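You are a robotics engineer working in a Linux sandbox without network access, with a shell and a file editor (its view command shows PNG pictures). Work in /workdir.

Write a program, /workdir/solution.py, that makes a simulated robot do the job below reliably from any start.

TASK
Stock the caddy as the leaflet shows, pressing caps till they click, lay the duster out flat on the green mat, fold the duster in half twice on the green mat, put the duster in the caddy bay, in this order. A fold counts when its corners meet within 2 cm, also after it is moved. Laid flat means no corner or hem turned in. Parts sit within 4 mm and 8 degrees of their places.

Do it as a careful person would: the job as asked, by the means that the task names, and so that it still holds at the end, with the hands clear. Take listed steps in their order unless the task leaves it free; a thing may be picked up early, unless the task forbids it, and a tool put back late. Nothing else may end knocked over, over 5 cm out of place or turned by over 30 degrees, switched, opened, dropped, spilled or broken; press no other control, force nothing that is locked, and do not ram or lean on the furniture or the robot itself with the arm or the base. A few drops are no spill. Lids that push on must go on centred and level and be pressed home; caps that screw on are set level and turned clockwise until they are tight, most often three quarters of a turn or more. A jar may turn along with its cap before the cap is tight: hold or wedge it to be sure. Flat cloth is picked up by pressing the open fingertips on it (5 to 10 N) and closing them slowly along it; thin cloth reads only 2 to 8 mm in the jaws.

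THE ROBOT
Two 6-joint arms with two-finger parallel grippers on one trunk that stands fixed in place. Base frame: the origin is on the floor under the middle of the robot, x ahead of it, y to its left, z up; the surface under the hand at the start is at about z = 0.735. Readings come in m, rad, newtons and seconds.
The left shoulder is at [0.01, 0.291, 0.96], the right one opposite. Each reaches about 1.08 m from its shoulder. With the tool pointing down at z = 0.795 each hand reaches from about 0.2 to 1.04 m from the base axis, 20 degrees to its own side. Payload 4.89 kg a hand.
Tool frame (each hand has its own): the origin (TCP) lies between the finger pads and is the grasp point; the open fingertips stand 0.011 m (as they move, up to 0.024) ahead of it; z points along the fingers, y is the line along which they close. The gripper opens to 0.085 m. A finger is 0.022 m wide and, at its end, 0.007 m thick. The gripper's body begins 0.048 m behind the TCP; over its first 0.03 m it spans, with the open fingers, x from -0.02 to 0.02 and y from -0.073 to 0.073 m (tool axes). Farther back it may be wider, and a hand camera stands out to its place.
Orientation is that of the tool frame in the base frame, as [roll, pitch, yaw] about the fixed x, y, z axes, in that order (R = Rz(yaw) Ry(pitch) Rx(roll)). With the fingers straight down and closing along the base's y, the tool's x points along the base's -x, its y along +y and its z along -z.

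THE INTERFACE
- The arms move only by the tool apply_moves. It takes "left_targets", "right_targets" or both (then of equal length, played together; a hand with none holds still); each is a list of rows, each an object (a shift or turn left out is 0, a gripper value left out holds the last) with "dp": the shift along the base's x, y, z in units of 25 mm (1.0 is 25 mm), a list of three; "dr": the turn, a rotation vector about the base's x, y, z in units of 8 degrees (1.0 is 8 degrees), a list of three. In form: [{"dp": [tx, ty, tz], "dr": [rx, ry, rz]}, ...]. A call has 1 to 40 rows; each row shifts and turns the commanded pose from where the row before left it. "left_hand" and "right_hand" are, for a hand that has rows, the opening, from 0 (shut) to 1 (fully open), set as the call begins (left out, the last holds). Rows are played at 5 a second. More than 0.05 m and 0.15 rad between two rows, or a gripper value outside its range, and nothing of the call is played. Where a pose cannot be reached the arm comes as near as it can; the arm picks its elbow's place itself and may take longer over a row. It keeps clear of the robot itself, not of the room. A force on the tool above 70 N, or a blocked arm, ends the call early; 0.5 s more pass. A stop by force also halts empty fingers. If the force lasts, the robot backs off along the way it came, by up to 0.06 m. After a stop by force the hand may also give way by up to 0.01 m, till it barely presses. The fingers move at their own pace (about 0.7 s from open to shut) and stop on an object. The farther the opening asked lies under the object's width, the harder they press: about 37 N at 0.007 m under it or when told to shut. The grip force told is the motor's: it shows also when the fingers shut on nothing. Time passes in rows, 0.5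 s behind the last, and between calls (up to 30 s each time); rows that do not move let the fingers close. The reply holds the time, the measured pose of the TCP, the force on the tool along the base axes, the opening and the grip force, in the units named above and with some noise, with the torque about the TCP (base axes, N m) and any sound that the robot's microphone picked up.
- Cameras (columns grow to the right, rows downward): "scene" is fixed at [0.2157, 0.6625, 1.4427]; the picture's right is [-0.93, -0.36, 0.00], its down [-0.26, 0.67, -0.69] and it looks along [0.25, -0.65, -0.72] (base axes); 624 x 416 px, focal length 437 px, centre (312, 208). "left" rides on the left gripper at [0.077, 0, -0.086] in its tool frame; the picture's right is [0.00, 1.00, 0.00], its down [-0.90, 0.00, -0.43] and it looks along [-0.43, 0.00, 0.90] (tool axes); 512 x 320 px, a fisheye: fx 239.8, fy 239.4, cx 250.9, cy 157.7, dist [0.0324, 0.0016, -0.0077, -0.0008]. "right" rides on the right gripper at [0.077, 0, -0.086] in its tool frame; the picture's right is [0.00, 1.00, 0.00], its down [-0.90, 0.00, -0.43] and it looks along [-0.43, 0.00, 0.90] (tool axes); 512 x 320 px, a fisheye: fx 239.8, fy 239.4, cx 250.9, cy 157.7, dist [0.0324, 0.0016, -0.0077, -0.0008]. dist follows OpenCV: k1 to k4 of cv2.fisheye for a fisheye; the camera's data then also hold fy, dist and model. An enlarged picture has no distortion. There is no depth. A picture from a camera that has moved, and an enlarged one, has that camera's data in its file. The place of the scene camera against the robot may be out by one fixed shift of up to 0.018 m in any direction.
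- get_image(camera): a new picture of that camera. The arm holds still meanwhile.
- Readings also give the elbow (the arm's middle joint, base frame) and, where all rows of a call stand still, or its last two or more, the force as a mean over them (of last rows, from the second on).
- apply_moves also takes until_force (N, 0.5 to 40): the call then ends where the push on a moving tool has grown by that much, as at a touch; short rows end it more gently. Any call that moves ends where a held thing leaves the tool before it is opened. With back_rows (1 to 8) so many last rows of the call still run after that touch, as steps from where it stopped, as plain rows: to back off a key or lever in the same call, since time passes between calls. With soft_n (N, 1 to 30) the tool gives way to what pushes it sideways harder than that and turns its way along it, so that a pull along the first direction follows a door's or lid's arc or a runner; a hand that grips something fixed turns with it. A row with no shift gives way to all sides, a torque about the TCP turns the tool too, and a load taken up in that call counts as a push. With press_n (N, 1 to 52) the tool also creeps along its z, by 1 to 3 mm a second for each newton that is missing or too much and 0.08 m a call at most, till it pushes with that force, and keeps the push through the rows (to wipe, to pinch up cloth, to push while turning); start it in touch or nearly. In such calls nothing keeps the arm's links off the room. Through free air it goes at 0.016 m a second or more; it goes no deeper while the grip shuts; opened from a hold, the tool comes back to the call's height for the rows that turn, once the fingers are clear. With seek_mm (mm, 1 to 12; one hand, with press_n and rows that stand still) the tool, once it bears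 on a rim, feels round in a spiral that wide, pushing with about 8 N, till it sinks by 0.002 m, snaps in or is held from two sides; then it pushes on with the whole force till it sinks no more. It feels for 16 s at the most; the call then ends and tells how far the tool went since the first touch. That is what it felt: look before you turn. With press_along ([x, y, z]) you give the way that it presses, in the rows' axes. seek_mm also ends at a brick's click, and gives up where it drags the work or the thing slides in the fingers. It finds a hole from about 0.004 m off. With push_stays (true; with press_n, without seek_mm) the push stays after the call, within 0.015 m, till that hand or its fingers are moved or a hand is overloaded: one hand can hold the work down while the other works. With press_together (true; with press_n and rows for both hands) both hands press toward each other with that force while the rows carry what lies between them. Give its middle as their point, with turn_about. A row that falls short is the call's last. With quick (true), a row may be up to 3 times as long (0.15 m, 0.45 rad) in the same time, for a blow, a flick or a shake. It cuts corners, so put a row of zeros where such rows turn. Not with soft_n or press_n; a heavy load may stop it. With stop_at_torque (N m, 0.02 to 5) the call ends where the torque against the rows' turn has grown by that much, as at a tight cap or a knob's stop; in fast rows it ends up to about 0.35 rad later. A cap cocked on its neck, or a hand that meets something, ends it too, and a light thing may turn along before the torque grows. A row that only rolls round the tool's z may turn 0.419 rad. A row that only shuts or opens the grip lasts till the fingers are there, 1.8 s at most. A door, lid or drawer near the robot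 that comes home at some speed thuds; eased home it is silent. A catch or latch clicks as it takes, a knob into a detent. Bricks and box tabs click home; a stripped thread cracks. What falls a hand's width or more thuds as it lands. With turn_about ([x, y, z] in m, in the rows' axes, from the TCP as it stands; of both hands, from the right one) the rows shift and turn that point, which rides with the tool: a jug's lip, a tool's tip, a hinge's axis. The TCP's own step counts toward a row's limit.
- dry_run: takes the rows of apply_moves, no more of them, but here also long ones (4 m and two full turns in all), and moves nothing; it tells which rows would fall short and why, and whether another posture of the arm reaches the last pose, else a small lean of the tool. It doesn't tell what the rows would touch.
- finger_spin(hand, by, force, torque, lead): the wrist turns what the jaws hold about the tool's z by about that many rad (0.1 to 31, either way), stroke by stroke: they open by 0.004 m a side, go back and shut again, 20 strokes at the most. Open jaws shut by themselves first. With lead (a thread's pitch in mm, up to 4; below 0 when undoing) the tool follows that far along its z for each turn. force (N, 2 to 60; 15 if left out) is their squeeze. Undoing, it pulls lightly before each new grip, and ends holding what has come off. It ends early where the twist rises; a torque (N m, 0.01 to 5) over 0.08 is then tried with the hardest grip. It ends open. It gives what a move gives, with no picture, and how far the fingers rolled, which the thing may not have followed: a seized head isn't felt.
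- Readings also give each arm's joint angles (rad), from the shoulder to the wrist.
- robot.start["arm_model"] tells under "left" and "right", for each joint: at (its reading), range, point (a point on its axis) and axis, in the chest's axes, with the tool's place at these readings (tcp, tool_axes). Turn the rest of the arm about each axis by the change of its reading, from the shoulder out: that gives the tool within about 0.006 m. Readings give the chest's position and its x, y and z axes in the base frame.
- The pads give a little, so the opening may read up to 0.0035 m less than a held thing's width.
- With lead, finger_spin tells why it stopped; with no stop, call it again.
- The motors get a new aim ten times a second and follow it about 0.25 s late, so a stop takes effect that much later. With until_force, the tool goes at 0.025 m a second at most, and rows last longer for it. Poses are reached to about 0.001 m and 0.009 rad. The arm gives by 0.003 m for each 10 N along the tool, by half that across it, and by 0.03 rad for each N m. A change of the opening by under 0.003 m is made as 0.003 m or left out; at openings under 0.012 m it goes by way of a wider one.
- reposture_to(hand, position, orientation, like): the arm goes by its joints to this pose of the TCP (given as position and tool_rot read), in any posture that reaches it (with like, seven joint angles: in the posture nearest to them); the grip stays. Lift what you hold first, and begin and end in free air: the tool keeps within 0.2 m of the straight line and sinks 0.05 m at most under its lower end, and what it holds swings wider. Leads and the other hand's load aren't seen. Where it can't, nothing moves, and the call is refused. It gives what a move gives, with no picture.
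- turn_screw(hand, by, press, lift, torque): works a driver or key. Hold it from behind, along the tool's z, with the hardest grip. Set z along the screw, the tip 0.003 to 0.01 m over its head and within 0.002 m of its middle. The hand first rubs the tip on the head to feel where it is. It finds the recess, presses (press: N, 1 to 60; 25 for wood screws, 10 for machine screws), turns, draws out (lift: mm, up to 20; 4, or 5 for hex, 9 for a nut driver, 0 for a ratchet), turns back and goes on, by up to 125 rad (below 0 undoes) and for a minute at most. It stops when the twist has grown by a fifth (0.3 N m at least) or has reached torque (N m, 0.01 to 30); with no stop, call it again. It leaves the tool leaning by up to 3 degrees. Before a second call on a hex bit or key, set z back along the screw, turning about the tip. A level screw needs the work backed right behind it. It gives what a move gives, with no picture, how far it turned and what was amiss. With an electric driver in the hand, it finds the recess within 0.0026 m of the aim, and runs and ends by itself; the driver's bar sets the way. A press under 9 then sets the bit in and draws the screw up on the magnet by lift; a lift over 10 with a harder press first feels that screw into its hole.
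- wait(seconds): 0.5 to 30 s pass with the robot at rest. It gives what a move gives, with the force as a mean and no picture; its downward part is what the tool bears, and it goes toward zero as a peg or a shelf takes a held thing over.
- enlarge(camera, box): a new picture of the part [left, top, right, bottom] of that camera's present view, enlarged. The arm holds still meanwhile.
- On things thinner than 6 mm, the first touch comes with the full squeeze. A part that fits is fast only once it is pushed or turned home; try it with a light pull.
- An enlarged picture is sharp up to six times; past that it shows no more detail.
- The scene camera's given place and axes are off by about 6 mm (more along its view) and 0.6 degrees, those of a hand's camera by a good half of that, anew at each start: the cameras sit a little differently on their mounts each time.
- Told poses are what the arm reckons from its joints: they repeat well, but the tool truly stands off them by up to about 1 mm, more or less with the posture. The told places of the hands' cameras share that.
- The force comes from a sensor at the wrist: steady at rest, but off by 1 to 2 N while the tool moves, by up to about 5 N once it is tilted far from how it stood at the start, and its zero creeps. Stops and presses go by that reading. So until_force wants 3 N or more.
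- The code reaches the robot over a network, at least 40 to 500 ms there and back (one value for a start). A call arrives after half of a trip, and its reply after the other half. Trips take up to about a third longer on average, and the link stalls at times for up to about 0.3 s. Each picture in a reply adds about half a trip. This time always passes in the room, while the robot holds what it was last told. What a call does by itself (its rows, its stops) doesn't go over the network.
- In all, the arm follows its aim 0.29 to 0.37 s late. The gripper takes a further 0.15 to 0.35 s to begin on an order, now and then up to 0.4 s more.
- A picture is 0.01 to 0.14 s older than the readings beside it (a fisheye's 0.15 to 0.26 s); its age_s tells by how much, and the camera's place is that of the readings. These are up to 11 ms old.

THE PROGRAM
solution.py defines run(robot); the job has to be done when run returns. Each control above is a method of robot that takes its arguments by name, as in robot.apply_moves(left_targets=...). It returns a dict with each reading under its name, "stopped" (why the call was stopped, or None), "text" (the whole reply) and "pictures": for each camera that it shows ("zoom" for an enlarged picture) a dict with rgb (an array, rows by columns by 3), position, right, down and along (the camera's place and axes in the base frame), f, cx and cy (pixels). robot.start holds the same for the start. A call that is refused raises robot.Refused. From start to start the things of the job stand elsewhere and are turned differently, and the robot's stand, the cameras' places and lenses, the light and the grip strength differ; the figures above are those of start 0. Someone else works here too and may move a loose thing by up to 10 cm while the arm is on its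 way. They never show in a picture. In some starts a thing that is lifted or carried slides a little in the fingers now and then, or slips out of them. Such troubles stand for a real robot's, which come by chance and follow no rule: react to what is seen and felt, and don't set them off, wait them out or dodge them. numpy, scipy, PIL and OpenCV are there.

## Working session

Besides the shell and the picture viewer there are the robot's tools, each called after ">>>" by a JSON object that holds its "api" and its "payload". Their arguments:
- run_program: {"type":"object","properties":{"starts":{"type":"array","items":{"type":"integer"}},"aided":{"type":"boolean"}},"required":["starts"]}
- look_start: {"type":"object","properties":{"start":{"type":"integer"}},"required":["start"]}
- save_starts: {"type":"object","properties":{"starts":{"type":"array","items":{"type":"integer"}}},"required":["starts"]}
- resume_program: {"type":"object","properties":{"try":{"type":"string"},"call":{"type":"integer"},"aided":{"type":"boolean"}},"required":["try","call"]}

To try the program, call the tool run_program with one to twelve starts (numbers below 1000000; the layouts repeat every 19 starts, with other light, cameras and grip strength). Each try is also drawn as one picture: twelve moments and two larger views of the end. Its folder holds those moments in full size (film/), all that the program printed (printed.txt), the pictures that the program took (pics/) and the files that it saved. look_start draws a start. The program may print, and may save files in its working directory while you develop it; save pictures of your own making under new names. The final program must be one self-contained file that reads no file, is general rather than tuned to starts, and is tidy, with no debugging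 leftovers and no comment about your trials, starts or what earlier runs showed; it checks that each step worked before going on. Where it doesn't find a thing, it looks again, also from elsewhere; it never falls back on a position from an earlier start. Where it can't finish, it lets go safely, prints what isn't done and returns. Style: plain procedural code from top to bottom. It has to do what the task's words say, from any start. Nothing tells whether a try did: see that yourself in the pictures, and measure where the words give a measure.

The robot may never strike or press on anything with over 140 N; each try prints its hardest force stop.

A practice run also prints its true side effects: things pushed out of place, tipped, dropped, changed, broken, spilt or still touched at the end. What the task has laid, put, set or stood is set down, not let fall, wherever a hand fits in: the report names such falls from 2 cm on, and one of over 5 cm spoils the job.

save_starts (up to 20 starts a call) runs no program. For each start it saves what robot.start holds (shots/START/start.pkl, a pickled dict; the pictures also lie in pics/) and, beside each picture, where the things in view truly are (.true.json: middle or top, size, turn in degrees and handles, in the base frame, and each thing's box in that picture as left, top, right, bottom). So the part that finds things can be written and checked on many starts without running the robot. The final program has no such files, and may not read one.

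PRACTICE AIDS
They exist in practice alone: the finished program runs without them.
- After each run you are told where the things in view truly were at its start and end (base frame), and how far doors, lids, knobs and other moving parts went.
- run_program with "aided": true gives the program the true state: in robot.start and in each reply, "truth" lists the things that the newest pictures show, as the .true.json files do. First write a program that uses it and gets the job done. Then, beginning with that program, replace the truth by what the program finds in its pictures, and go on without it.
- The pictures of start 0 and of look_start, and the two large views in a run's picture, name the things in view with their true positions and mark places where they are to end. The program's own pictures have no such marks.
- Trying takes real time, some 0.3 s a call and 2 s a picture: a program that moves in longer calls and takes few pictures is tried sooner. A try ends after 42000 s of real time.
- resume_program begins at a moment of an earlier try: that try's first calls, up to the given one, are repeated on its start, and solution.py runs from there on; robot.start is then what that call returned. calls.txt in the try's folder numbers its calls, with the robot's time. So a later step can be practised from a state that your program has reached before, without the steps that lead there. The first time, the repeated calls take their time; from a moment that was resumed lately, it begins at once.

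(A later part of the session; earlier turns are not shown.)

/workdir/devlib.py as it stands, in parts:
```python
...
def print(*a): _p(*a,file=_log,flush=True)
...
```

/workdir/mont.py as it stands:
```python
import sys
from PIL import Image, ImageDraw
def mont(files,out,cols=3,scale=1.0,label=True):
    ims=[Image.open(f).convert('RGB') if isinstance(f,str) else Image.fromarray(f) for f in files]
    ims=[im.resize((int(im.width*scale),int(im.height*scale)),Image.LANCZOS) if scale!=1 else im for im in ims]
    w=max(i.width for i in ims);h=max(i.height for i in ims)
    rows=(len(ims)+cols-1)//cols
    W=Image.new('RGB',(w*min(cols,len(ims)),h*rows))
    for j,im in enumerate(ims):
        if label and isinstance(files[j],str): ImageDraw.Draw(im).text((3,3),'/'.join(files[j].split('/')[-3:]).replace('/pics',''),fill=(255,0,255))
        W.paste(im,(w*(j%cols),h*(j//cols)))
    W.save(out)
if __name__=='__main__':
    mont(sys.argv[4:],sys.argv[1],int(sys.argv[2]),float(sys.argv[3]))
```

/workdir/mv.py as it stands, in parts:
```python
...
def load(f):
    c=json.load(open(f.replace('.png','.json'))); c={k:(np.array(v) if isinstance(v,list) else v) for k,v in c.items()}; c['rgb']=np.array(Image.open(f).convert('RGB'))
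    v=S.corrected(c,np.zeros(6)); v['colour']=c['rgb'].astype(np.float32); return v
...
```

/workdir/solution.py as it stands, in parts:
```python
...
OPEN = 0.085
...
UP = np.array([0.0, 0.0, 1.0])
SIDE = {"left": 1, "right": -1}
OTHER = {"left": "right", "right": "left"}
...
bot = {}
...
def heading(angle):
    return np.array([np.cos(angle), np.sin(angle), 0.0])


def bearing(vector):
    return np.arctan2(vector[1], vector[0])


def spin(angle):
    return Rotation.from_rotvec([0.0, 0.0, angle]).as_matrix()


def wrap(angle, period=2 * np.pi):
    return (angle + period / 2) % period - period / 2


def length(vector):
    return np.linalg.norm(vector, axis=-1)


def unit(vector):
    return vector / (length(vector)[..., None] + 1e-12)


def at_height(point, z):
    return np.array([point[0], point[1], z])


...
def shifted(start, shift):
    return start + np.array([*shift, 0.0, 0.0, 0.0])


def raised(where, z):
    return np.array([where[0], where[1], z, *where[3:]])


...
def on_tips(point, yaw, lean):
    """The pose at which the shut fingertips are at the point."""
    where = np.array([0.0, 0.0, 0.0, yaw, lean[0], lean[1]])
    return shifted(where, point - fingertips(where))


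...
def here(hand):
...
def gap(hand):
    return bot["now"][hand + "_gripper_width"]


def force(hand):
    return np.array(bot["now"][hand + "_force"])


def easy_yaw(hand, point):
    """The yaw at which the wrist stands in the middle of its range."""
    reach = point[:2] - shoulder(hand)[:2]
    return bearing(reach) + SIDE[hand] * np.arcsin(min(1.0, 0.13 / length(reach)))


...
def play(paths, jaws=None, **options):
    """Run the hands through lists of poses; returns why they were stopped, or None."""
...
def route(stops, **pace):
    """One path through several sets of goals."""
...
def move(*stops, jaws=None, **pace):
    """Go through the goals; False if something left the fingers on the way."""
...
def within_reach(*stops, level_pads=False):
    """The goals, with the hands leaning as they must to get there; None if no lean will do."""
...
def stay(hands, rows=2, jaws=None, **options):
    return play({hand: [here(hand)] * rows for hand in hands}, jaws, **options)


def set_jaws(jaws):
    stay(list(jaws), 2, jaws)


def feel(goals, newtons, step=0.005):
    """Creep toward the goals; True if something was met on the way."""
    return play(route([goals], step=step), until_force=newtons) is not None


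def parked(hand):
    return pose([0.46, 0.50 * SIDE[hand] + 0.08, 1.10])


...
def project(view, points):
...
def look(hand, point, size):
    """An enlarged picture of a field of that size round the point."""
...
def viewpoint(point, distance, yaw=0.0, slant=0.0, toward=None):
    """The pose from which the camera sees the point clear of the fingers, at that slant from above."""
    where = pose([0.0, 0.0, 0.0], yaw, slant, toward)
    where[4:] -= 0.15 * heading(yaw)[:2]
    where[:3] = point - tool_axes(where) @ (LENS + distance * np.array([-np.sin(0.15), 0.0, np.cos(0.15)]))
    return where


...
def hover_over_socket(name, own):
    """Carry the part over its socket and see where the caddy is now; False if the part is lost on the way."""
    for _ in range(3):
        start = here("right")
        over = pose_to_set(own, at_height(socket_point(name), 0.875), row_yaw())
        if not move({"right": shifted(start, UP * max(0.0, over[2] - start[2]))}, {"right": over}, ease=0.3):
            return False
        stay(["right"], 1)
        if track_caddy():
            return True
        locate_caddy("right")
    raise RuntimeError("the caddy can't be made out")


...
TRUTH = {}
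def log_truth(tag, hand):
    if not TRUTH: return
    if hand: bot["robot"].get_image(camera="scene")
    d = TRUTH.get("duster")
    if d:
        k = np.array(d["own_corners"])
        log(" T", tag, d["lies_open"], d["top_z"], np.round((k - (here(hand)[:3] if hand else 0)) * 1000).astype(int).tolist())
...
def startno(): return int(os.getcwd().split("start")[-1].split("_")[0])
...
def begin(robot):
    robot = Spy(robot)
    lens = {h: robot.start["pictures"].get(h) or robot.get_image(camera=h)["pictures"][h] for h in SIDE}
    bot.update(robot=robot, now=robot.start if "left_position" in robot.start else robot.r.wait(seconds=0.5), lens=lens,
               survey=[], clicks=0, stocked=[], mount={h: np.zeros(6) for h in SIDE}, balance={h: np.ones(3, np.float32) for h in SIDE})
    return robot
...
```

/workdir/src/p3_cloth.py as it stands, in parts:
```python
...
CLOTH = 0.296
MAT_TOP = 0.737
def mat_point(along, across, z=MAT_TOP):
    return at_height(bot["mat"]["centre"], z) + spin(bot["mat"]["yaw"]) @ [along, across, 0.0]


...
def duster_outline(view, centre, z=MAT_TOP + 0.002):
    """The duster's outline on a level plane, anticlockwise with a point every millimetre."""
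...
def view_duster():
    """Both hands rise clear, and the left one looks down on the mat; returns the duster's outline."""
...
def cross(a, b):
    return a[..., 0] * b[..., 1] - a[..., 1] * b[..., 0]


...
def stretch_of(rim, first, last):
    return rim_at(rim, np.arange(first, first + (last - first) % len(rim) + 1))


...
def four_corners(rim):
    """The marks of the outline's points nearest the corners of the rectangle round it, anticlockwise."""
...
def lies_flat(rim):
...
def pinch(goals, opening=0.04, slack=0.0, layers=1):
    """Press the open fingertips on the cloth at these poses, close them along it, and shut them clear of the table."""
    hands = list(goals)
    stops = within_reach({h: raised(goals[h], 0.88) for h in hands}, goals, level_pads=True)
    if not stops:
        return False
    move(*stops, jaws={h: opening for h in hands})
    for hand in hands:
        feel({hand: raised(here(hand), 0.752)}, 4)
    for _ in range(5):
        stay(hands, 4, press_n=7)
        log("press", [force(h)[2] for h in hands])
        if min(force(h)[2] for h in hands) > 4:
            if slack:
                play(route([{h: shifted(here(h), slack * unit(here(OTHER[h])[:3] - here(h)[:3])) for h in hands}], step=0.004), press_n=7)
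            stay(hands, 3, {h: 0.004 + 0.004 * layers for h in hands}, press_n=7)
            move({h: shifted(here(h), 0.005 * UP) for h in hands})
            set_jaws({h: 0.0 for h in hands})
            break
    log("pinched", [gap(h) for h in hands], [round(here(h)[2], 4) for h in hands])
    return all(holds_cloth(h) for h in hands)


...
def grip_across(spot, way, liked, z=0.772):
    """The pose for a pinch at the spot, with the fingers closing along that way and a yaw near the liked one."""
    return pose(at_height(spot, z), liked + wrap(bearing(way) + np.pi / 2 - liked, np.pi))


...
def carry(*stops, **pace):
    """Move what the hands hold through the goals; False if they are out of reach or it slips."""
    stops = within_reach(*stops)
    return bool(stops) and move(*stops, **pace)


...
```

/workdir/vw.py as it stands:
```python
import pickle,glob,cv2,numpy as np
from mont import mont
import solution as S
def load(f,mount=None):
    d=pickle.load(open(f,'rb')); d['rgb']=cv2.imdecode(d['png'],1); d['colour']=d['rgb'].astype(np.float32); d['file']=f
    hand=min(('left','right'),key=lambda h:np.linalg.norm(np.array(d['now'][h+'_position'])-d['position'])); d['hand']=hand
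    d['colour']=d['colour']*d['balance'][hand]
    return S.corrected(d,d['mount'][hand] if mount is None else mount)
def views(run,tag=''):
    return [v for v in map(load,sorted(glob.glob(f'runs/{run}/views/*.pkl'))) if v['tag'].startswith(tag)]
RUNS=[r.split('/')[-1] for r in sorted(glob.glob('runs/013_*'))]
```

View /workdir/v/a.png

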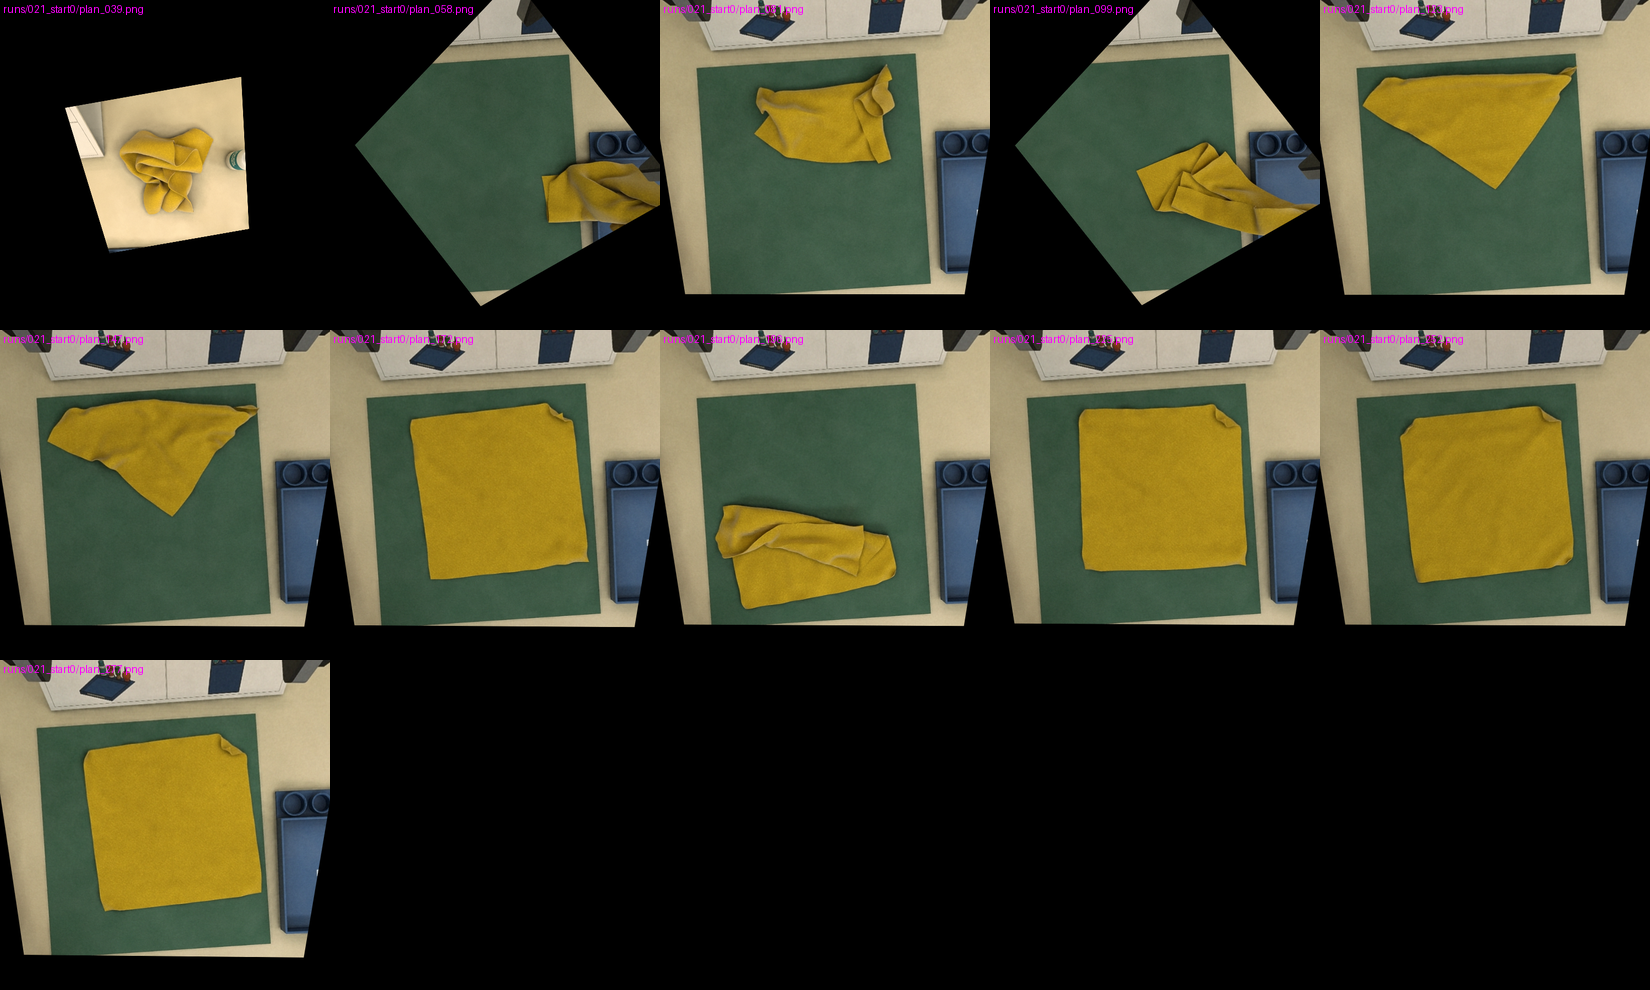

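View /workdir/v/b.png

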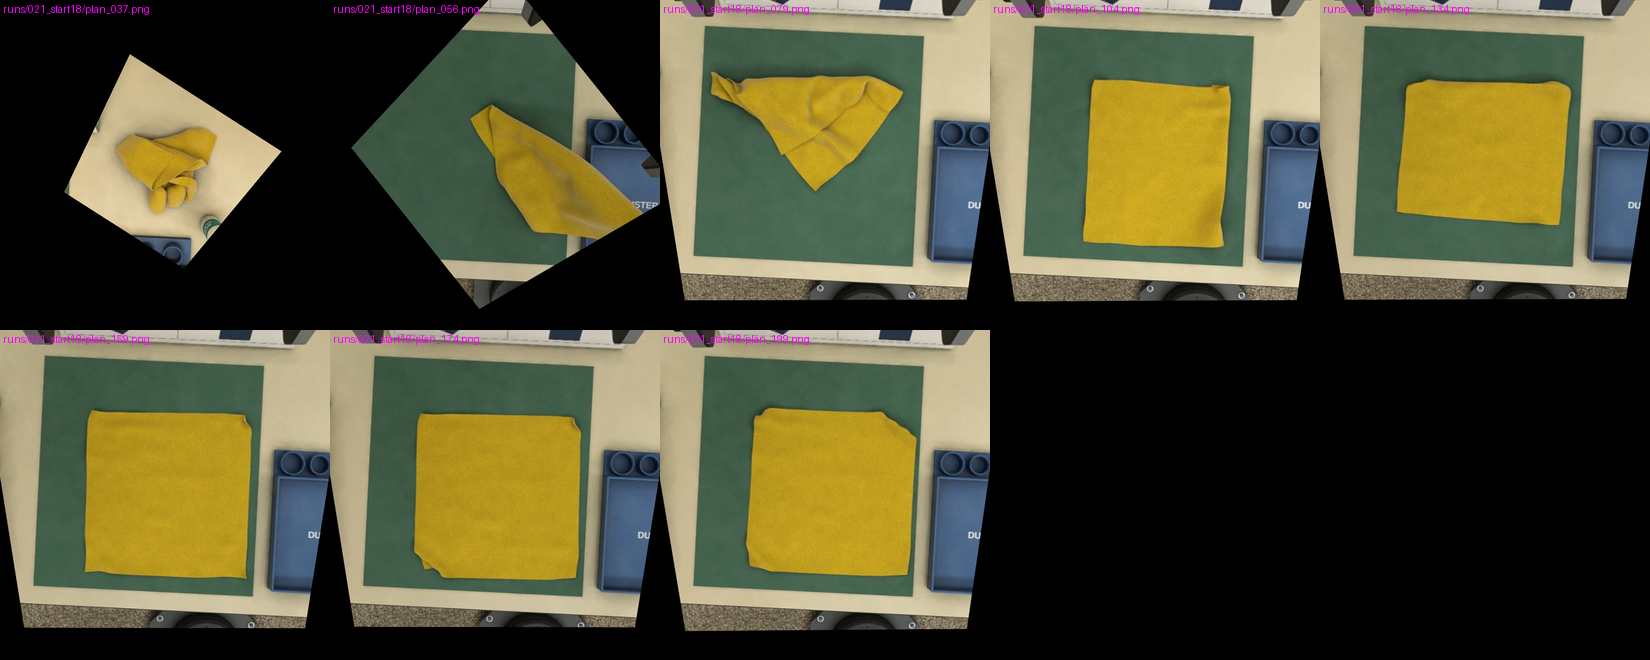

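```bash
cd /workdir && cat > crop.py <<'E'
import sys,cv2,numpy as np
# crop.py out  files... : crops of the four corners of the yellow area
out=sys.argv[1]; rows=[]
for f in sys.argv[2:]:
    im=cv2.imread(f); h=cv2.cvtColor(im,cv2.COLOR_BGR2HSV)
    m=((h[...,0]>17)&(h[...,0]<32)&(h[...,1]>150)).astype(np.uint8)
    m=cv2.morphologyEx(m,cv2.MORPH_OPEN,np.ones((5,5)))
    c=max(cv2.findContours(m,0,1)[0],key=len); b=cv2.boxPoints(cv2.minAreaRect(c))
    mid=b.mean(0); b=sorted(b,key=lambda p:np.arctan2(p[1]-mid[1],p[0]-mid[0]))
    t=[]
    for p in b:
        p=p+(mid-p)*0.1
        t.append(cv2.resize(cv2.getRectSubPix(im,(80,80),tuple(map(float,p))),None,fx=2.8,fy=2.8,interpolation=cv2.INTER_CUBIC))
    r=np.vstack([np.hstack([t[0],t[1]]),np.hstack([t[3],t[2]])]); cv2.putText(r,f[5:],(5,15),0,0.5,(255,0,255),1); rows.append(r)
while len(rows)%4: rows.append(rows[0]*0)
cv2.imwrite(out,np.vstack([np.hstack(rows[i:i+4]) for i in range(0,len(rows),4)]))
E
python3 crop.py v/e.png runs/021_start0/plan_{172,225,252,277}.png runs/021_start18/plan_{159,174,199}.png runs/021_start6/plan_325.png
```

```text
(no output)
```

View /workdir/v/c.png

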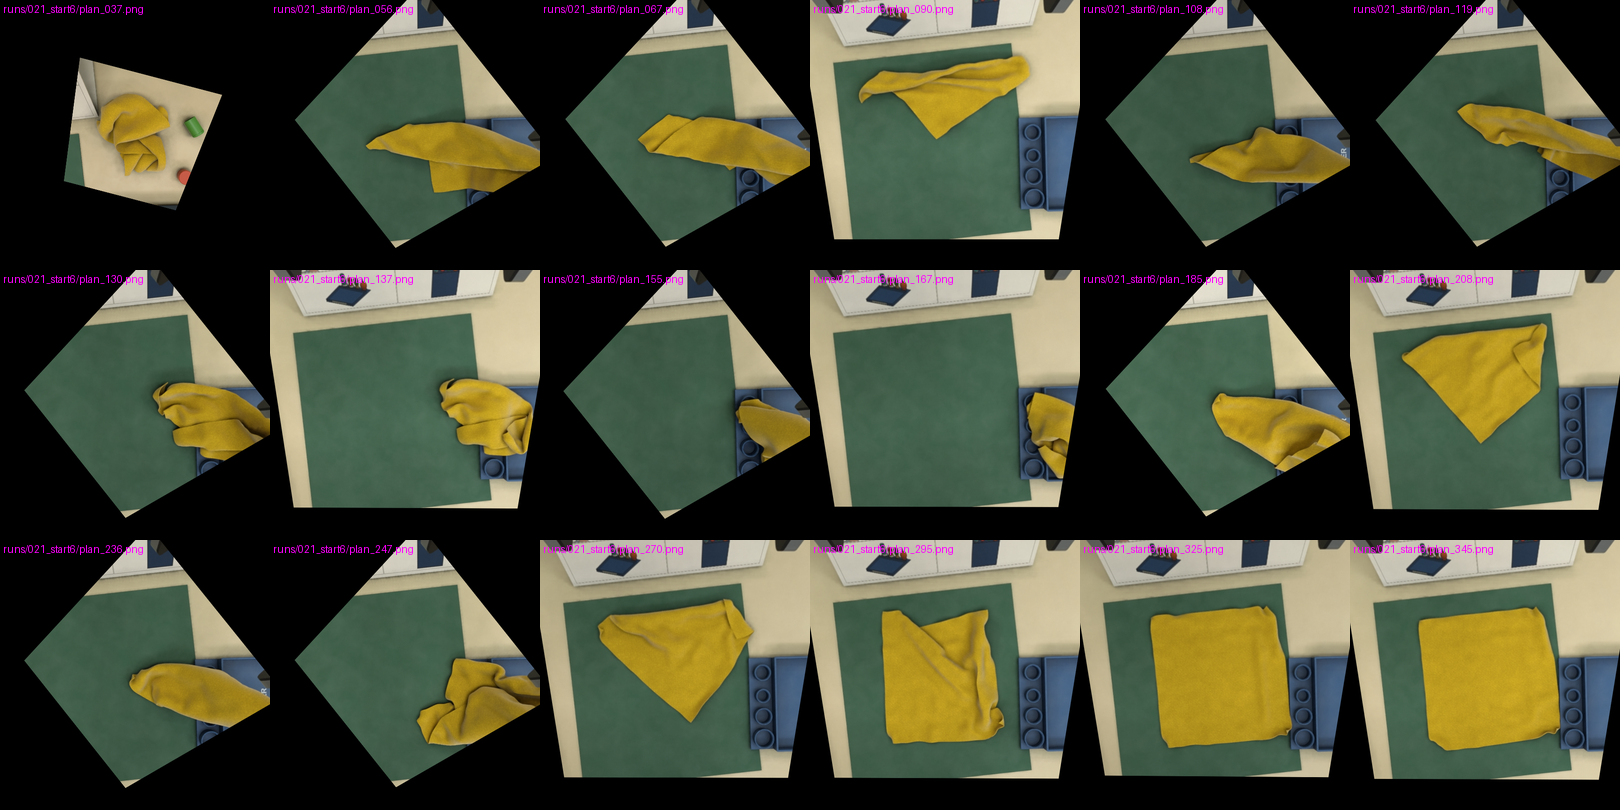

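View /workdir/v/d.png

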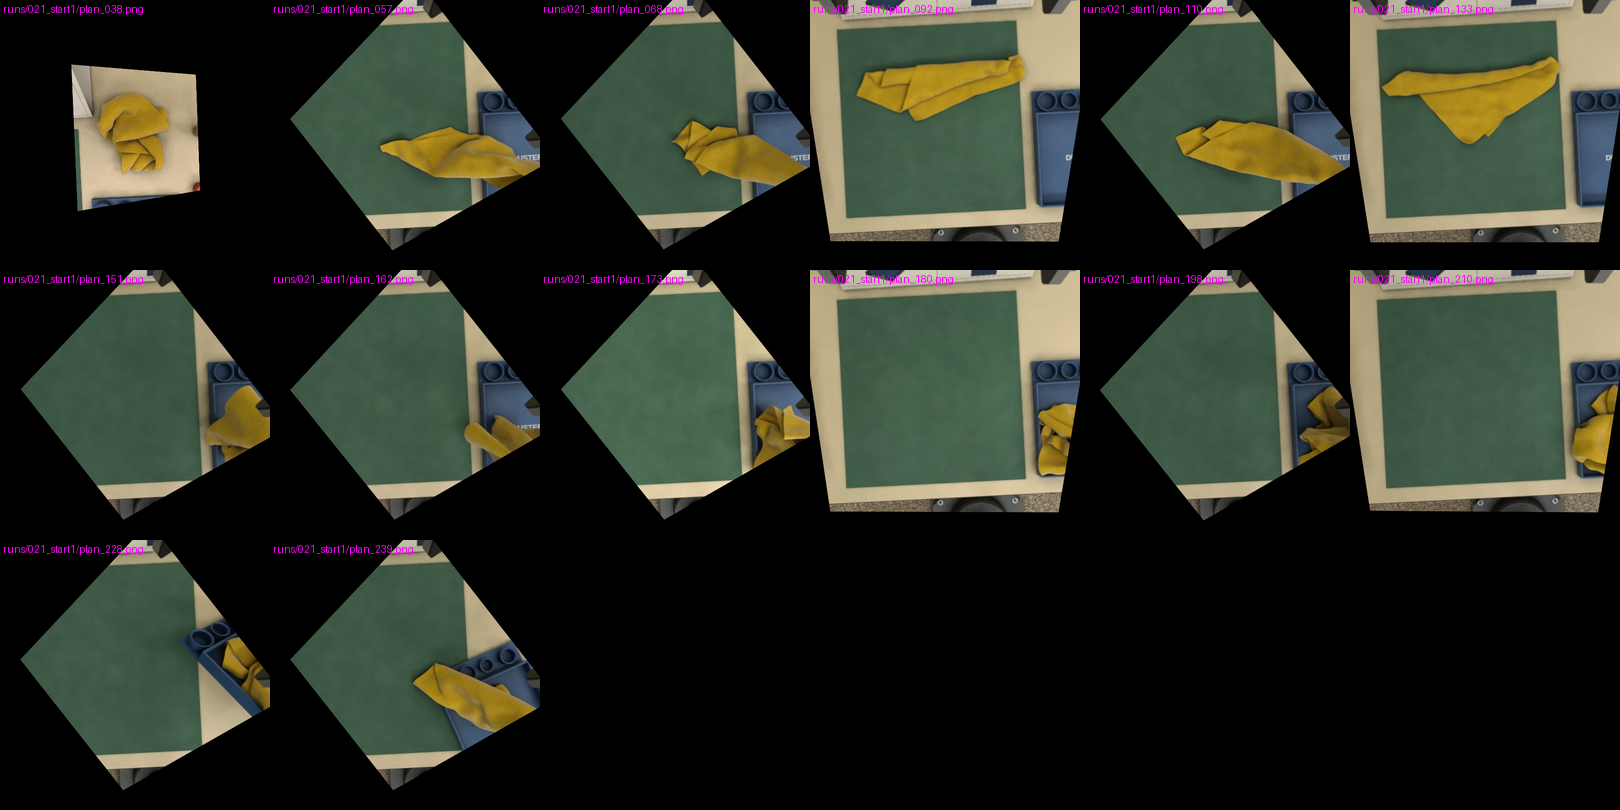

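View /workdir/v/e.png

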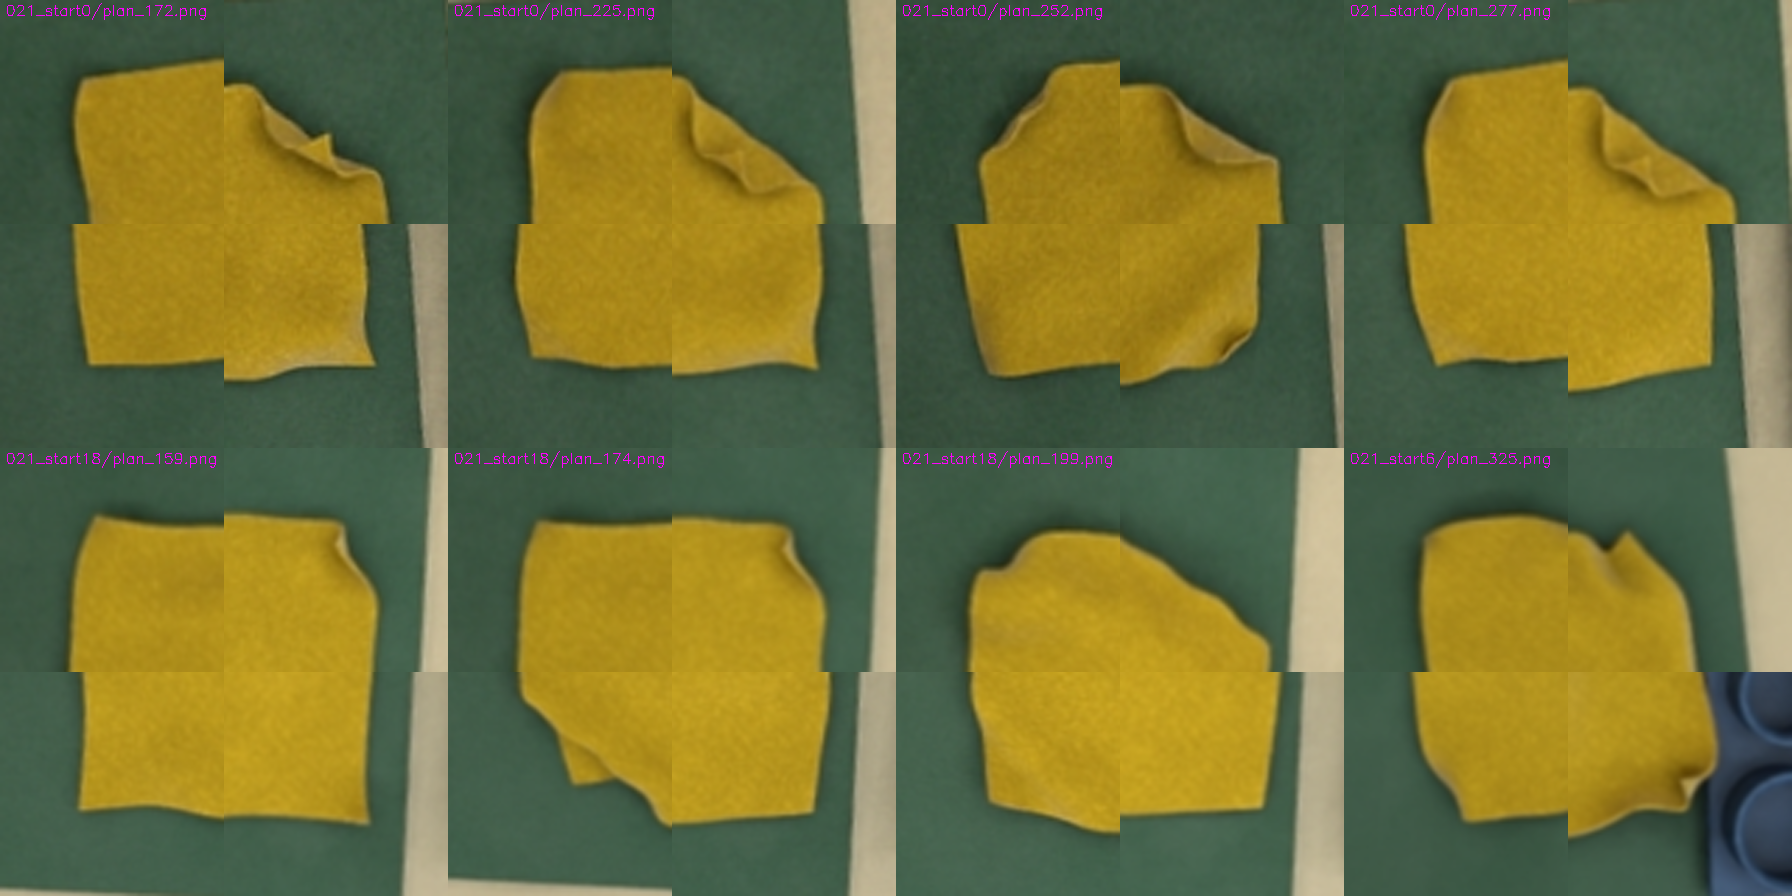

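```bash
cd /workdir
python3 - <<'E'
import pickle,numpy as np
for r,n in (("021_start18",159),("021_start0",172),("021_start6",325)):
    import glob
    f=[x for x in sorted(glob.glob(f"runs/{r}/views/*.pkl")) if int(x[-7:-4])<=n][-1]
    d=pickle.load(open(f,"rb")); print(f,d["mount"]["left"].round(5).tolist(),d["balance"]["left"].round(3).tolist()); print(d["truth"]["duster"])
E
grep -h "mat \[" runs/021_start{18,0,6}/log.txt; sed -n 155,163p runs/021_start18/calls.txt | cut -c1-150; sed -n 169,176p runs/021_start0/calls.txt | cut -c1-150; grep -n "c159\|c172" runs/021_start18/log.txt runs/021_start0/log.txt | cut -c1-80; nproc; cat build.py
```

```text
runs/021_start18/views/159.pkl [0.00311, 0.00152, -0.00999, 0.00363, 0.00712, -0.0039] [0.9679999947547913, 1.0, 1.0529999732971191]
{'name': 'duster', 'centre': [0.62, 0.155, 0.738], 'corners': [[0.479, 0.304, 0.741], [0.47, 0.014, 0.748], [0.762, 0.016, 0.74], [0.772, 0.292, 0.738]], 'top_z': 0.75, 'own_corners': [[0.772, 0.292, 0.738], [0.479, 0.304, 0.741], [0.47, 0.014, 0.748], [0.752, 0.02, 0.75]], 'lies_open': 1.0}
runs/021_start0/views/172.pkl [-0.00022, 0.00058, -0.00804, -2e-05, -0.00046, 0.00359] [0.9829999804496765, 1.0, 1.0190000534057617]
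{'name': 'duster', 'centre': [0.486, 0.141, 0.739], 'corners': [[0.326, 0.266, 0.74], [0.357, -0.02, 0.738], [0.611, 0.014, 0.747], [0.612, 0.297, 0.75]], 'top_z': 0.755, 'own_corners': [[0.357, -0.02, 0.738], [0.326, 0.266, 0.74], [0.612, 0.297, 0.75], [0.622, 0.032, 0.755]], 'lies_open': 0.97}
runs/021_start6/views/325.pkl [-0.0035, -0.00146, 0.00242, 0.00205, -0.00036, 0.00177] [0.9570000171661377, 1.0, 1.0130000114440918]
{'name': 'duster', 'centre': [0.508, 0.296, 0.74], 'corners': [[0.352, 0.41, 0.751], [0.38, 0.154, 0.75], [0.66, 0.198, 0.75], [0.636, 0.452, 0.738]], 'top_z': 0.757, 'own_corners': [[0.391, 0.157, 0.757], [0.656, 0.203, 0.738], [0.636, 0.452, 0.738], [0.355, 0.41, 0.738]], 'lies_open': 0.95}
[44 w62 c30] mat [0.653 0.187 0.737] [397. 416.] 87.2
[36 w53 c30] mat [0.476 0.172 0.737] [381. 397.] 3.7
[39 w57 c34] mat [0.457 0.171 0.737] [417. 397.] 3.8
[33 w40 c30] mat [0.49  0.339 0.737] [405. 398.] 6.3
155 301.1 s apply_moves
156 303.5 s apply_moves
157 307.4 s apply_moves
158 308.6 s apply_moves
159 309.1 s enlarge
160 309.8 s dry_run
161 310.2 s dry_run
162 315.8 s apply_moves
163 317.6 s apply_moves
169 287.0 s apply_moves
170 290.6 s apply_moves
171 291.7 s apply_moves
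172 291.8 s enlarge
173 292.1 s dry_run
174 292.2 s dry_run
175 297.5 s apply_moves
176 299.2 s apply_moves
runs/021_start18/log.txt:49:[309 w1377 c159]  T view 1.0 0.75 [[772, 292, 738], 
runs/021_start18/log.txt:50:[309 w1377 c159] flat? 0.995 [0.294 0.277 0.29  0.29
runs/021_start18/log.txt:51:[309 w1377 c159] edges [(np.float64(-0.25), array([0
runs/021_start18/log.txt:52:[309 w1377 c159] edge lay flip 0.04 0.002 0
runs/021_start0/log.txt:54:[292 w1438 c172]  T view 0.97 0.755 [[357, -20, 738],
runs/021_start0/log.txt:55:[292 w1438 c172] flat? 0.975 [0.286 0.256 0.291 0.288
runs/021_start0/log.txt:56:[292 w1438 c172] edges [(np.float64(0.03), array([0.3
runs/021_start0/log.txt:57:[292 w1438 c172] edge lay flip 0.04 0.002 0
2
import sys,os,re
parts=[f for f in ('p1_base','p2_parts','p3_cloth','p4_run') if os.path.exists(f'src/{f}.py')]
s='\n\n'.join(open(f'src/{f}.py').read() for f in parts)
if sys.argv[1]=='final':
    s=''.join(l for l in s.splitlines(True) if not re.match(r'\s*log(_\w+)?\(',l))
else:
    s+='\n\n'+open('src/dev_head.py').read()+'\n'+open(sys.argv[2]).read()
compile(s,'solution.py','exec'); open('solution.py','w').write(s)
```

```bash
cd /workdir && sed -i "s/'p3_cloth','p4_run'/'p3_cloth','p4_fold','p5_run'/" build.py && python3 - <<'E'
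s=open('src/p3_cloth.py').read()
s=s.replace('''            stay(hands, 3, {h: 0.004 + 0.004 * layers for h in hands}, press_n=7)
''','''            for _ in range(3):
                if not stay(hands, 3, {h: 0.004 + 0.004 * layers for h in hands}, press_n=7):
                    break
''')
s=s.replace('''        feel({hand: raised(here(hand), 0.752)}, 4)
    for _ in range(5):''','''        feel({hand: raised(here(hand), 0.752)}, 4)
    log("felt", [round(here(h)[2], 4) for h in hands])
    for _ in range(5):''')
open('src/p3_cloth.py','w').write(s)
E
cat > src/p4_fold.py <<'E'
# ---------------------------------------------------------------- smoothing and folding

def frame_of(rim):
    """Where the lines of the outline's four sides meet, anticlockwise."""
    marks = four_corners(rim)
    sides = [np.array_split(stretch_of(rim, a, b), 6) for a, b in zip(marks, np.roll(marks, -1))]
    starts, ends = (np.array([np.vstack(side[k:k + 2]).mean(0) for side in sides]) for k in (1, 3))
    ways, last_ways = unit(ends - starts), np.roll(unit(ends - starts), 1, axis=0)
    return starts + ways * (cross(np.roll(starts, 1, axis=0) - starts, last_ways) / cross(ways, last_ways))[:, None]


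def wipe(hand, start, end):
    """Stroke the shut fingertips over the cloth, just clear of one layer."""
    first, last = (grip_across(spot, end - start, easy_yaw(hand, start)) for spot in (start, end))
    stops = within_reach(*({hand: where} for where in (raised(first, 0.86), first, last)))
    if not stops:
        return
    move(*stops[:2], jaws={hand: 0.0})
    feel({hand: raised(here(hand), 0.752)}, 3)
    low = shifted(here(hand), bot.get("skim", 0.0015) * UP)
    log("wipe", hand, here(hand).round(4), force(hand))
    play(route([{hand: low}, {hand: raised(stops[2][hand], low[2])}], step=0.008))
    move({hand: raised(here(hand), 0.86)})


def side_by_side(middle, toward, height, span, splay, tip=0.0):
    """Both hands across the bearing given, with the fingers closing along it and the cameras outside."""
    return {hand: on_tips(at_height(middle, MAT_TOP + height) + side * span / 2 * heading(toward + np.pi / 2),
                          toward - side * np.pi / 2, spin(toward) @ [-tip, -side * splay, 0.0]) for hand, side in SIDE.items()}


def fold_along(left_end, right_end, toward, end, layers):
    """Lift the duster by a line across its middle, so that the halves hang together, and lay it down doubled."""
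    middle, facing = (left_end + right_end) / 2, bearing(left_end - right_end) - np.pi / 2
    span = length(left_end - right_end) - 2 * bot.get("inset", 0.02)
    for splay in (0.0, 0.15, 0.25, 0.35, 0.45):
        grips = side_by_side(middle, facing, 0.012 * layers, span, splay)
        if within_reach({h: raised(grips[h], 0.88) for h in SIDE}, grips, level_pads=True):
            break
    log("fold", middle.round(3), round(facing, 2), round(span, 3), "splay", splay)
    if not pinch(grips, bot.get("opening", 0.04), 0.0, layers):
        return False
    splay, tip, hang = max(splay, 0.3), bot.get("tip", 0.4), CLOTH / 2 - 0.02
    way = heading(toward)[:2]
    if not carry(side_by_side(middle, facing, hang + 0.02, span, splay), step=0.012):
        return False
    log_truth("lifted", "left")
    start = end - (hang + 0.05) * way
    turning = [side_by_side(middle + share * (start - middle), facing + share * (toward - facing), hang + 0.02, span, splay)
               for share in np.arange(1, 7) / 6]
    if not carry(*turning, step=0.02, turn=0.1):
        return False
    stay(list(SIDE), 3)
    log_truth("turned", "left")
    return carry(*(side_by_side(end - back * way, toward, height, span, splay, tip * share) for back, height, share in
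                   ((hang + 0.04, hang, 0.0), (hang - 0.02, hang - 0.035, 0.3), (0.02, 0.02, 1.0), (0.0, 0.006 + 0.004 * layers, 1.0))),
                 step=0.012)


def slip_off(hands, toward):
    """Open the fingers and draw them off the fold level, which tips it over flat."""
    set_jaws({hand: gap(hand) + 0.012 for hand in hands})
    away = {hand: shifted(here(hand), bot.get("off", 0.04) * heading(toward) + bot.get("offup", 0.004) * UP) for hand in hands}
    play(route([away, {hand: shifted(away[hand], 0.06 * UP) for hand in hands}], step=0.012))


def close_view(spot):
    spot = at_height(spot, MAT_TOP)
    move({hand: raised(here(hand), max(0.90, here(hand)[2])) for hand in SIDE},
         {"left": viewpoint(spot, 0.42), "right": parked("right")}, jaws={"left": OPEN})
    stay(["left"], 1)
    rim = duster_outline(look("left", spot, 0.40), spot, MAT_TOP + 0.004)
    log_truth("view", None)
    frame = frame_of(rim)
    log("frame", length(frame - np.roll(frame, 1, axis=0)).round(3))
    return rim


def midlines(rim):
    """The two lines that halve the duster, each from its left end to its right, the more crosswise first."""
    frame = frame_of(rim)
    halves = (frame + np.roll(frame, 1, axis=0)) / 2
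    lines = [sorted(halves[k::2], key=lambda point: -point[1]) for k in (0, 1)]
    return sorted(lines, key=lambda ends: -unit(ends[0] - ends[1])[1])
E
cat > src/m_x.py <<'E'
CAL = {18: ([0.00311, 0.00152, -0.00999, 0.00363, 0.00712, -0.0039], [0.968, 1, 1.053], [0.653, 0.187], 87.2),
       0: ([-0.00022, 0.00058, -0.00804, -2e-05, -0.00046, 0.00359], [0.983, 1, 1.019], [0.457, 0.171], 3.8),
       6: ([-0.0035, -0.00146, 0.00242, 0.00205, -0.00036, 0.00177], [0.957, 1, 1.013], [0.49, 0.339], 6.3)}
def setup(robot):
    robot = begin(robot); robot.get_image(camera="scene")
    mount, balance, spot, angle = CAL[startno()]
    bot["mount"]["left"] = np.array(mount); bot["balance"]["left"] = np.array(balance, np.float32)
    spot = at_height(spot, MAT_TOP)
    bot["mat"] = {"middle": spot, "centre": np.clip([0.52, 0.15, MAT_TOP], spot - [0.035, 0.03, 0.0], spot + [0.02, 0.0, 0.0]), "yaw": wrap(np.radians(angle), np.pi / 2)}
    return robot
def side_shot(name):
    c = np.array(TRUTH["duster"]["centre"]); p = bot["robot"].get_image(camera="scene")["pictures"]["scene"]
    u, v = project(dict(p, origin=p["position"], axes=np.array([p["right"], p["down"], p["along"]]).T), c)
    u, v = np.clip(u, 110, 514), np.clip(v, 90, 326)
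    log_picture(name, bot["robot"].enlarge(camera="scene", box=[float(u - 110), float(v - 90), float(u + 110), float(v + 90)])["pictures"]["zoom"]["rgb"])
def run(robot):
    robot = setup(robot)
    try:
        rim = view_duster(); frame = frame_of(rim); middle = frame.mean(0)
        for corner in frame:
            lack = length(rim - corner).min(); log("corner", corner.round(3), round(lack, 4))
            if lack > 0.006:
                hand = "left" if corner[1] > middle[1] else "right"
                move({OTHER[hand]: parked(OTHER[hand])})
                out = unit(corner - middle); wipe(hand, corner - (0.035 + 2 * lack) * out, corner + 0.015 * out)
        rim = view_duster(); lies_flat(rim); side_shot("side")
        yaw = bot["mat"]["yaw"]
        log(fold_along(*midlines(rim)[0], yaw - np.pi / 2, mat_point(0, -0.07)[:2], 1))
        side_shot("side"); slip_off(list(SIDE), yaw - np.pi / 2)
        rim = close_view(mat_point(0, 0)); side_shot("side")
        log(fold_along(*midlines(rim)[0], yaw, mat_point(0.05, -0.02)[:2], 2))
        side_shot("side"); slip_off(list(SIDE), yaw)
        rim = close_view(mat_point(0, 0)); side_shot("side")
    except Exception:
        log(traceback.format_exc()[-600:])
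E
python3 build.py dev src/m_x.py && python3 - <<'E'
import sys; sys.argv=['x']
src=open('solution.py').read().split("import os, time")[0]
exec(src)
import vw
def log_picture(*a): pass
def log(*a): print(*a)
for f,c in (("runs/021_start18/views/159.pkl",[0.62,0.15,0.737]),("runs/021_start0/views/172.pkl",[0.48,0.15,0.737])):
    v=vw.load(f); rim=duster_outline(v,np.array(c)); fr=frame_of(rim); print(fr.round(3),[length(rim-k).min().round(4) for k in fr], midlines(rim)[0])
E
```

```text
[[ 0.465  0.012]
 [ 0.766 -0.001]
 [ 0.77   0.299]
 [ 0.477  0.304]] [np.float64(0.0033), np.float64(0.0157), np.float64(0.0063), np.float64(0.0037)] [array([0.62357886, 0.30131106]), array([0.61549151, 0.00536959])]
[[ 0.321  0.265]
 [ 0.355 -0.021]
 [ 0.649  0.014]
 [ 0.616  0.307]] [np.float64(0.0038), np.float64(0.0037), np.float64(0.0288), np.float64(0.0065)] [array([0.4685148 , 0.28636757]), array([ 0.50232466, -0.0036416 ])]
```

>>> {"api": "resume_program", "payload": {"try": "021_start18", "call": 159, "aided": true}}

```text
start 18: the program ran to its end; ended at 440 s after 80 calls; force stops 0; side effects: none; picture: runs/022_start18/film.png
truly, at the start (base frame, m): cleaning caddy middle [0.57, -0.133, 0.748], turned -93.0 degrees; cleaner bottle middle [0.715, -0.275, 0.779], turned 90.0 degrees; swab tube middle [0.502, -0.428, 0.77], turned -87.0 degrees; dusting brush middle [0.557, -0.375, 0.775], turned 169.0 degrees; air blower middle [0.439, -0.301, 0.787], turned 75.0 degrees; bottle cap middle [0.619, -0.276, 0.747], turned -73.0 degrees; tube cap middle [0.701, -0.411, 0.745], turned -121.0 degrees; brush cap middle [0.628, -0.396, 0.749], turned 127.0 degrees; duster middle [0.822, -0.19, 0.757], its own corners [[0.784, -0.228, 0.736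], [0.737, -0.176, 0.743], [0.84, -0.208, 0.796], [0.877, -0.29, 0.736]], 20% lying open; green mat top [0.653, 0.189, 0.737], turned -93.0 degrees; caddy bay top [0.545, -0.132, 0.741], turned -93.0 degrees; radio housing middle [0.672, -0.563, 0.795], turned -93.0 degrees; short antenna middle [0.745, -0.496, 0.784], turned 87.0 degrees; channel knob middle [0.575, -0.508, 0.745], turned 87.0 degrees; volume knob middle [0.541, -0.587, 0.743], turned 87.0 degrees; antenna holder middle [0.745, -0.496, 0.747], turned -93.0 degrees
truly, at the end (base frame, m): cleaning caddy middle [0.57, -0.133, 0.748], turned -93.0 degrees; cleaner bottle middle [0.715, -0.275, 0.779], turned 90.0 degrees; swab tube middle [0.502, -0.428, 0.77], turned -87.0 degrees; dusting brush middle [0.557, -0.375, 0.775], turned 169.0 degrees; air blower middle [0.439, -0.301, 0.787], turned 75.0 degrees; bottle cap middle [0.619, -0.276, 0.747], turned -73.0 degrees; tube cap middle [0.701, -0.411, 0.745], turned -121.0 degrees; brush cap middle [0.628, -0.396, 0.749], turned 127.0 degrees; duster middle [0.667, 0.139, 0.75], its own corners [[0.681, 0.279, 0.741], [0.649, 0.273, 0.738], [0.576, 0.023, 0.751], [0.615, -0.001, 0.738]], 33% lying open; green mat top [0.653, 0.189, 0.737], turned -93.0 degrees; caddy bay top [0.545, -0.132, 0.741], turned -93.0 degrees; channel knob middle [0.575, -0.508, 0.745], turned 87.0 degrees; leaflet middle [0.989, 0.133, 0.868], turned -93.0 degrees; radio housing middle [0.672, -0.563, 0.795], turned -93.0 degrees; volume knob middle [0.541, -0.587, 0.743], turned 87.0 degrees; short antenna middle [0.745, -0.496, 0.784], turned 87.0 degrees
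truly, parts that move: spares carton right bottom flap turns from 90 (shut) to 0 (open) degrees: -0 at the start, -0 to -0 on the way, -0 at the end; spares carton back bottom flap turns from 90 (shut) to 0 (open) degrees: 0 at the start, 0 to 0 on the way, 0 at the end; spares carton right wall turns from 90 (shut) to 0 (open) degrees: 2 at the start, 2 to 2 on the way, 2 at the end; spares carton back wall turns from 90 (shut) to 0 (open) degrees: 178 at the start, 178 to 178 on the way, 178 at the end; spares carton right top flap turns from 90 (shut) to 0 (open) degrees: -0 at the start, -0 to -0 on the way, -0 at the end; spares carton back top flap turns from 90 (shut) to 0 (open) degrees: 0 at the start, 0 to 0 on the way, 0 at the end
```

>>> {"api": "resume_program", "payload": {"try": "021_start0", "call": 172, "aided": true}}

```text
start 0: the program ran to its end; ended at 418 s after 77 calls; force stops 0; side effects: none; picture: runs/023_start0/film.png
truly, at the start (base frame, m): cleaning caddy middle [0.417, -0.156, 0.748], turned -88.0 degrees; cleaner bottle middle [0.706, -0.31, 0.779], turned -120.0 degrees; swab tube middle [0.391, -0.35, 0.77], turned -94.0 degrees; dusting brush middle [0.513, -0.306, 0.775], turned -5.0 degrees; air blower middle [0.398, -0.481, 0.787], turned 50.0 degrees; bottle cap middle [0.591, -0.359, 0.747], turned 0.0 degrees; tube cap middle [0.521, -0.357, 0.745], turned -156.0 degrees; brush cap middle [0.323, -0.324, 0.749], turned 140.0 degrees; duster middle [0.694, -0.178, 0.755], its own corners [[0.612, -0.231, 0.739], [0.607, -0.146, 0.741], [0.744, -0.201, 0.755], [0.746, -0.27, 0.736]], 21% lying open; green mat top [0.458, 0.171, 0.737], turned -86.0 degrees; caddy bay top [0.393, -0.156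, 0.741], turned -88.0 degrees; radio housing middle [0.563, -0.574, 0.795], turned -86.0 degrees; short antenna middle [0.628, -0.499, 0.784], turned 94.0 degrees; channel knob middle [0.46, -0.531, 0.745], turned 94.0 degrees; antenna holder middle [0.628, -0.499, 0.747], turned -86.0 degrees; volume knob middle [0.435, -0.612, 0.743], turned 94.0 degrees
truly, at the end (base frame, m): cleaning caddy middle [0.417, -0.156, 0.748], turned -88.0 degrees; cleaner bottle middle [0.706, -0.31, 0.779], turned -120.0 degrees; swab tube middle [0.391, -0.35, 0.77], turned -94.0 degrees; dusting brush middle [0.513, -0.306, 0.775], turned -5.0 degrees; air blower middle [0.398, -0.481, 0.787], turned 50.0 degrees; bottle cap middle [0.591, -0.359, 0.747], turned 0.0 degrees; tube cap middle [0.521, -0.357, 0.745], turned -156.0 degrees; brush cap middle [0.323, -0.324, 0.749], turned 140.0 degrees; duster middle [0.458, 0.108, 0.751], its own corners [[0.397, 0.198, 0.742], [0.393, 0.18, 0.738], [0.453, 0.118, 0.738], [0.399, 0.106, 0.746]], 29% lying open; green mat top [0.458, 0.171, 0.737], turned -86.0 degrees; caddy bay top [0.393, -0.156, 0.741], turned -88.0 degrees; leaflet middle [0.796, 0.153, 0.868], turned -86.0 degrees; radio housing middle [0.563, -0.574, 0.795], turned -86.0 degrees; short antenna middle [0.628, -0.499, 0.784], turned 94.0 degrees; channel knob middle [0.46, -0.531, 0.745], turned 94.0 degrees; antenna holder middle [0.628, -0.499, 0.747], turned -86.0 degrees
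truly, parts that move: spares carton right top flap turns from 90 (shut) to 0 (open) degrees: -0 at the start, -0 to -0 on the way, -0 at the end; spares carton back top flap turns from 90 (shut) to 0 (open) degrees: 0 at the start, 0 to 0 on the way, 0 at the end; spares carton right wall turns from 90 (shut) to 0 (open) degrees: 2 at the start, 2 to 2 on the way, 2 at the end; spares carton back wall turns from 90 (shut) to 0 (open) degrees: 178 at the start, 178 to 178 on the way, 178 at the end
```

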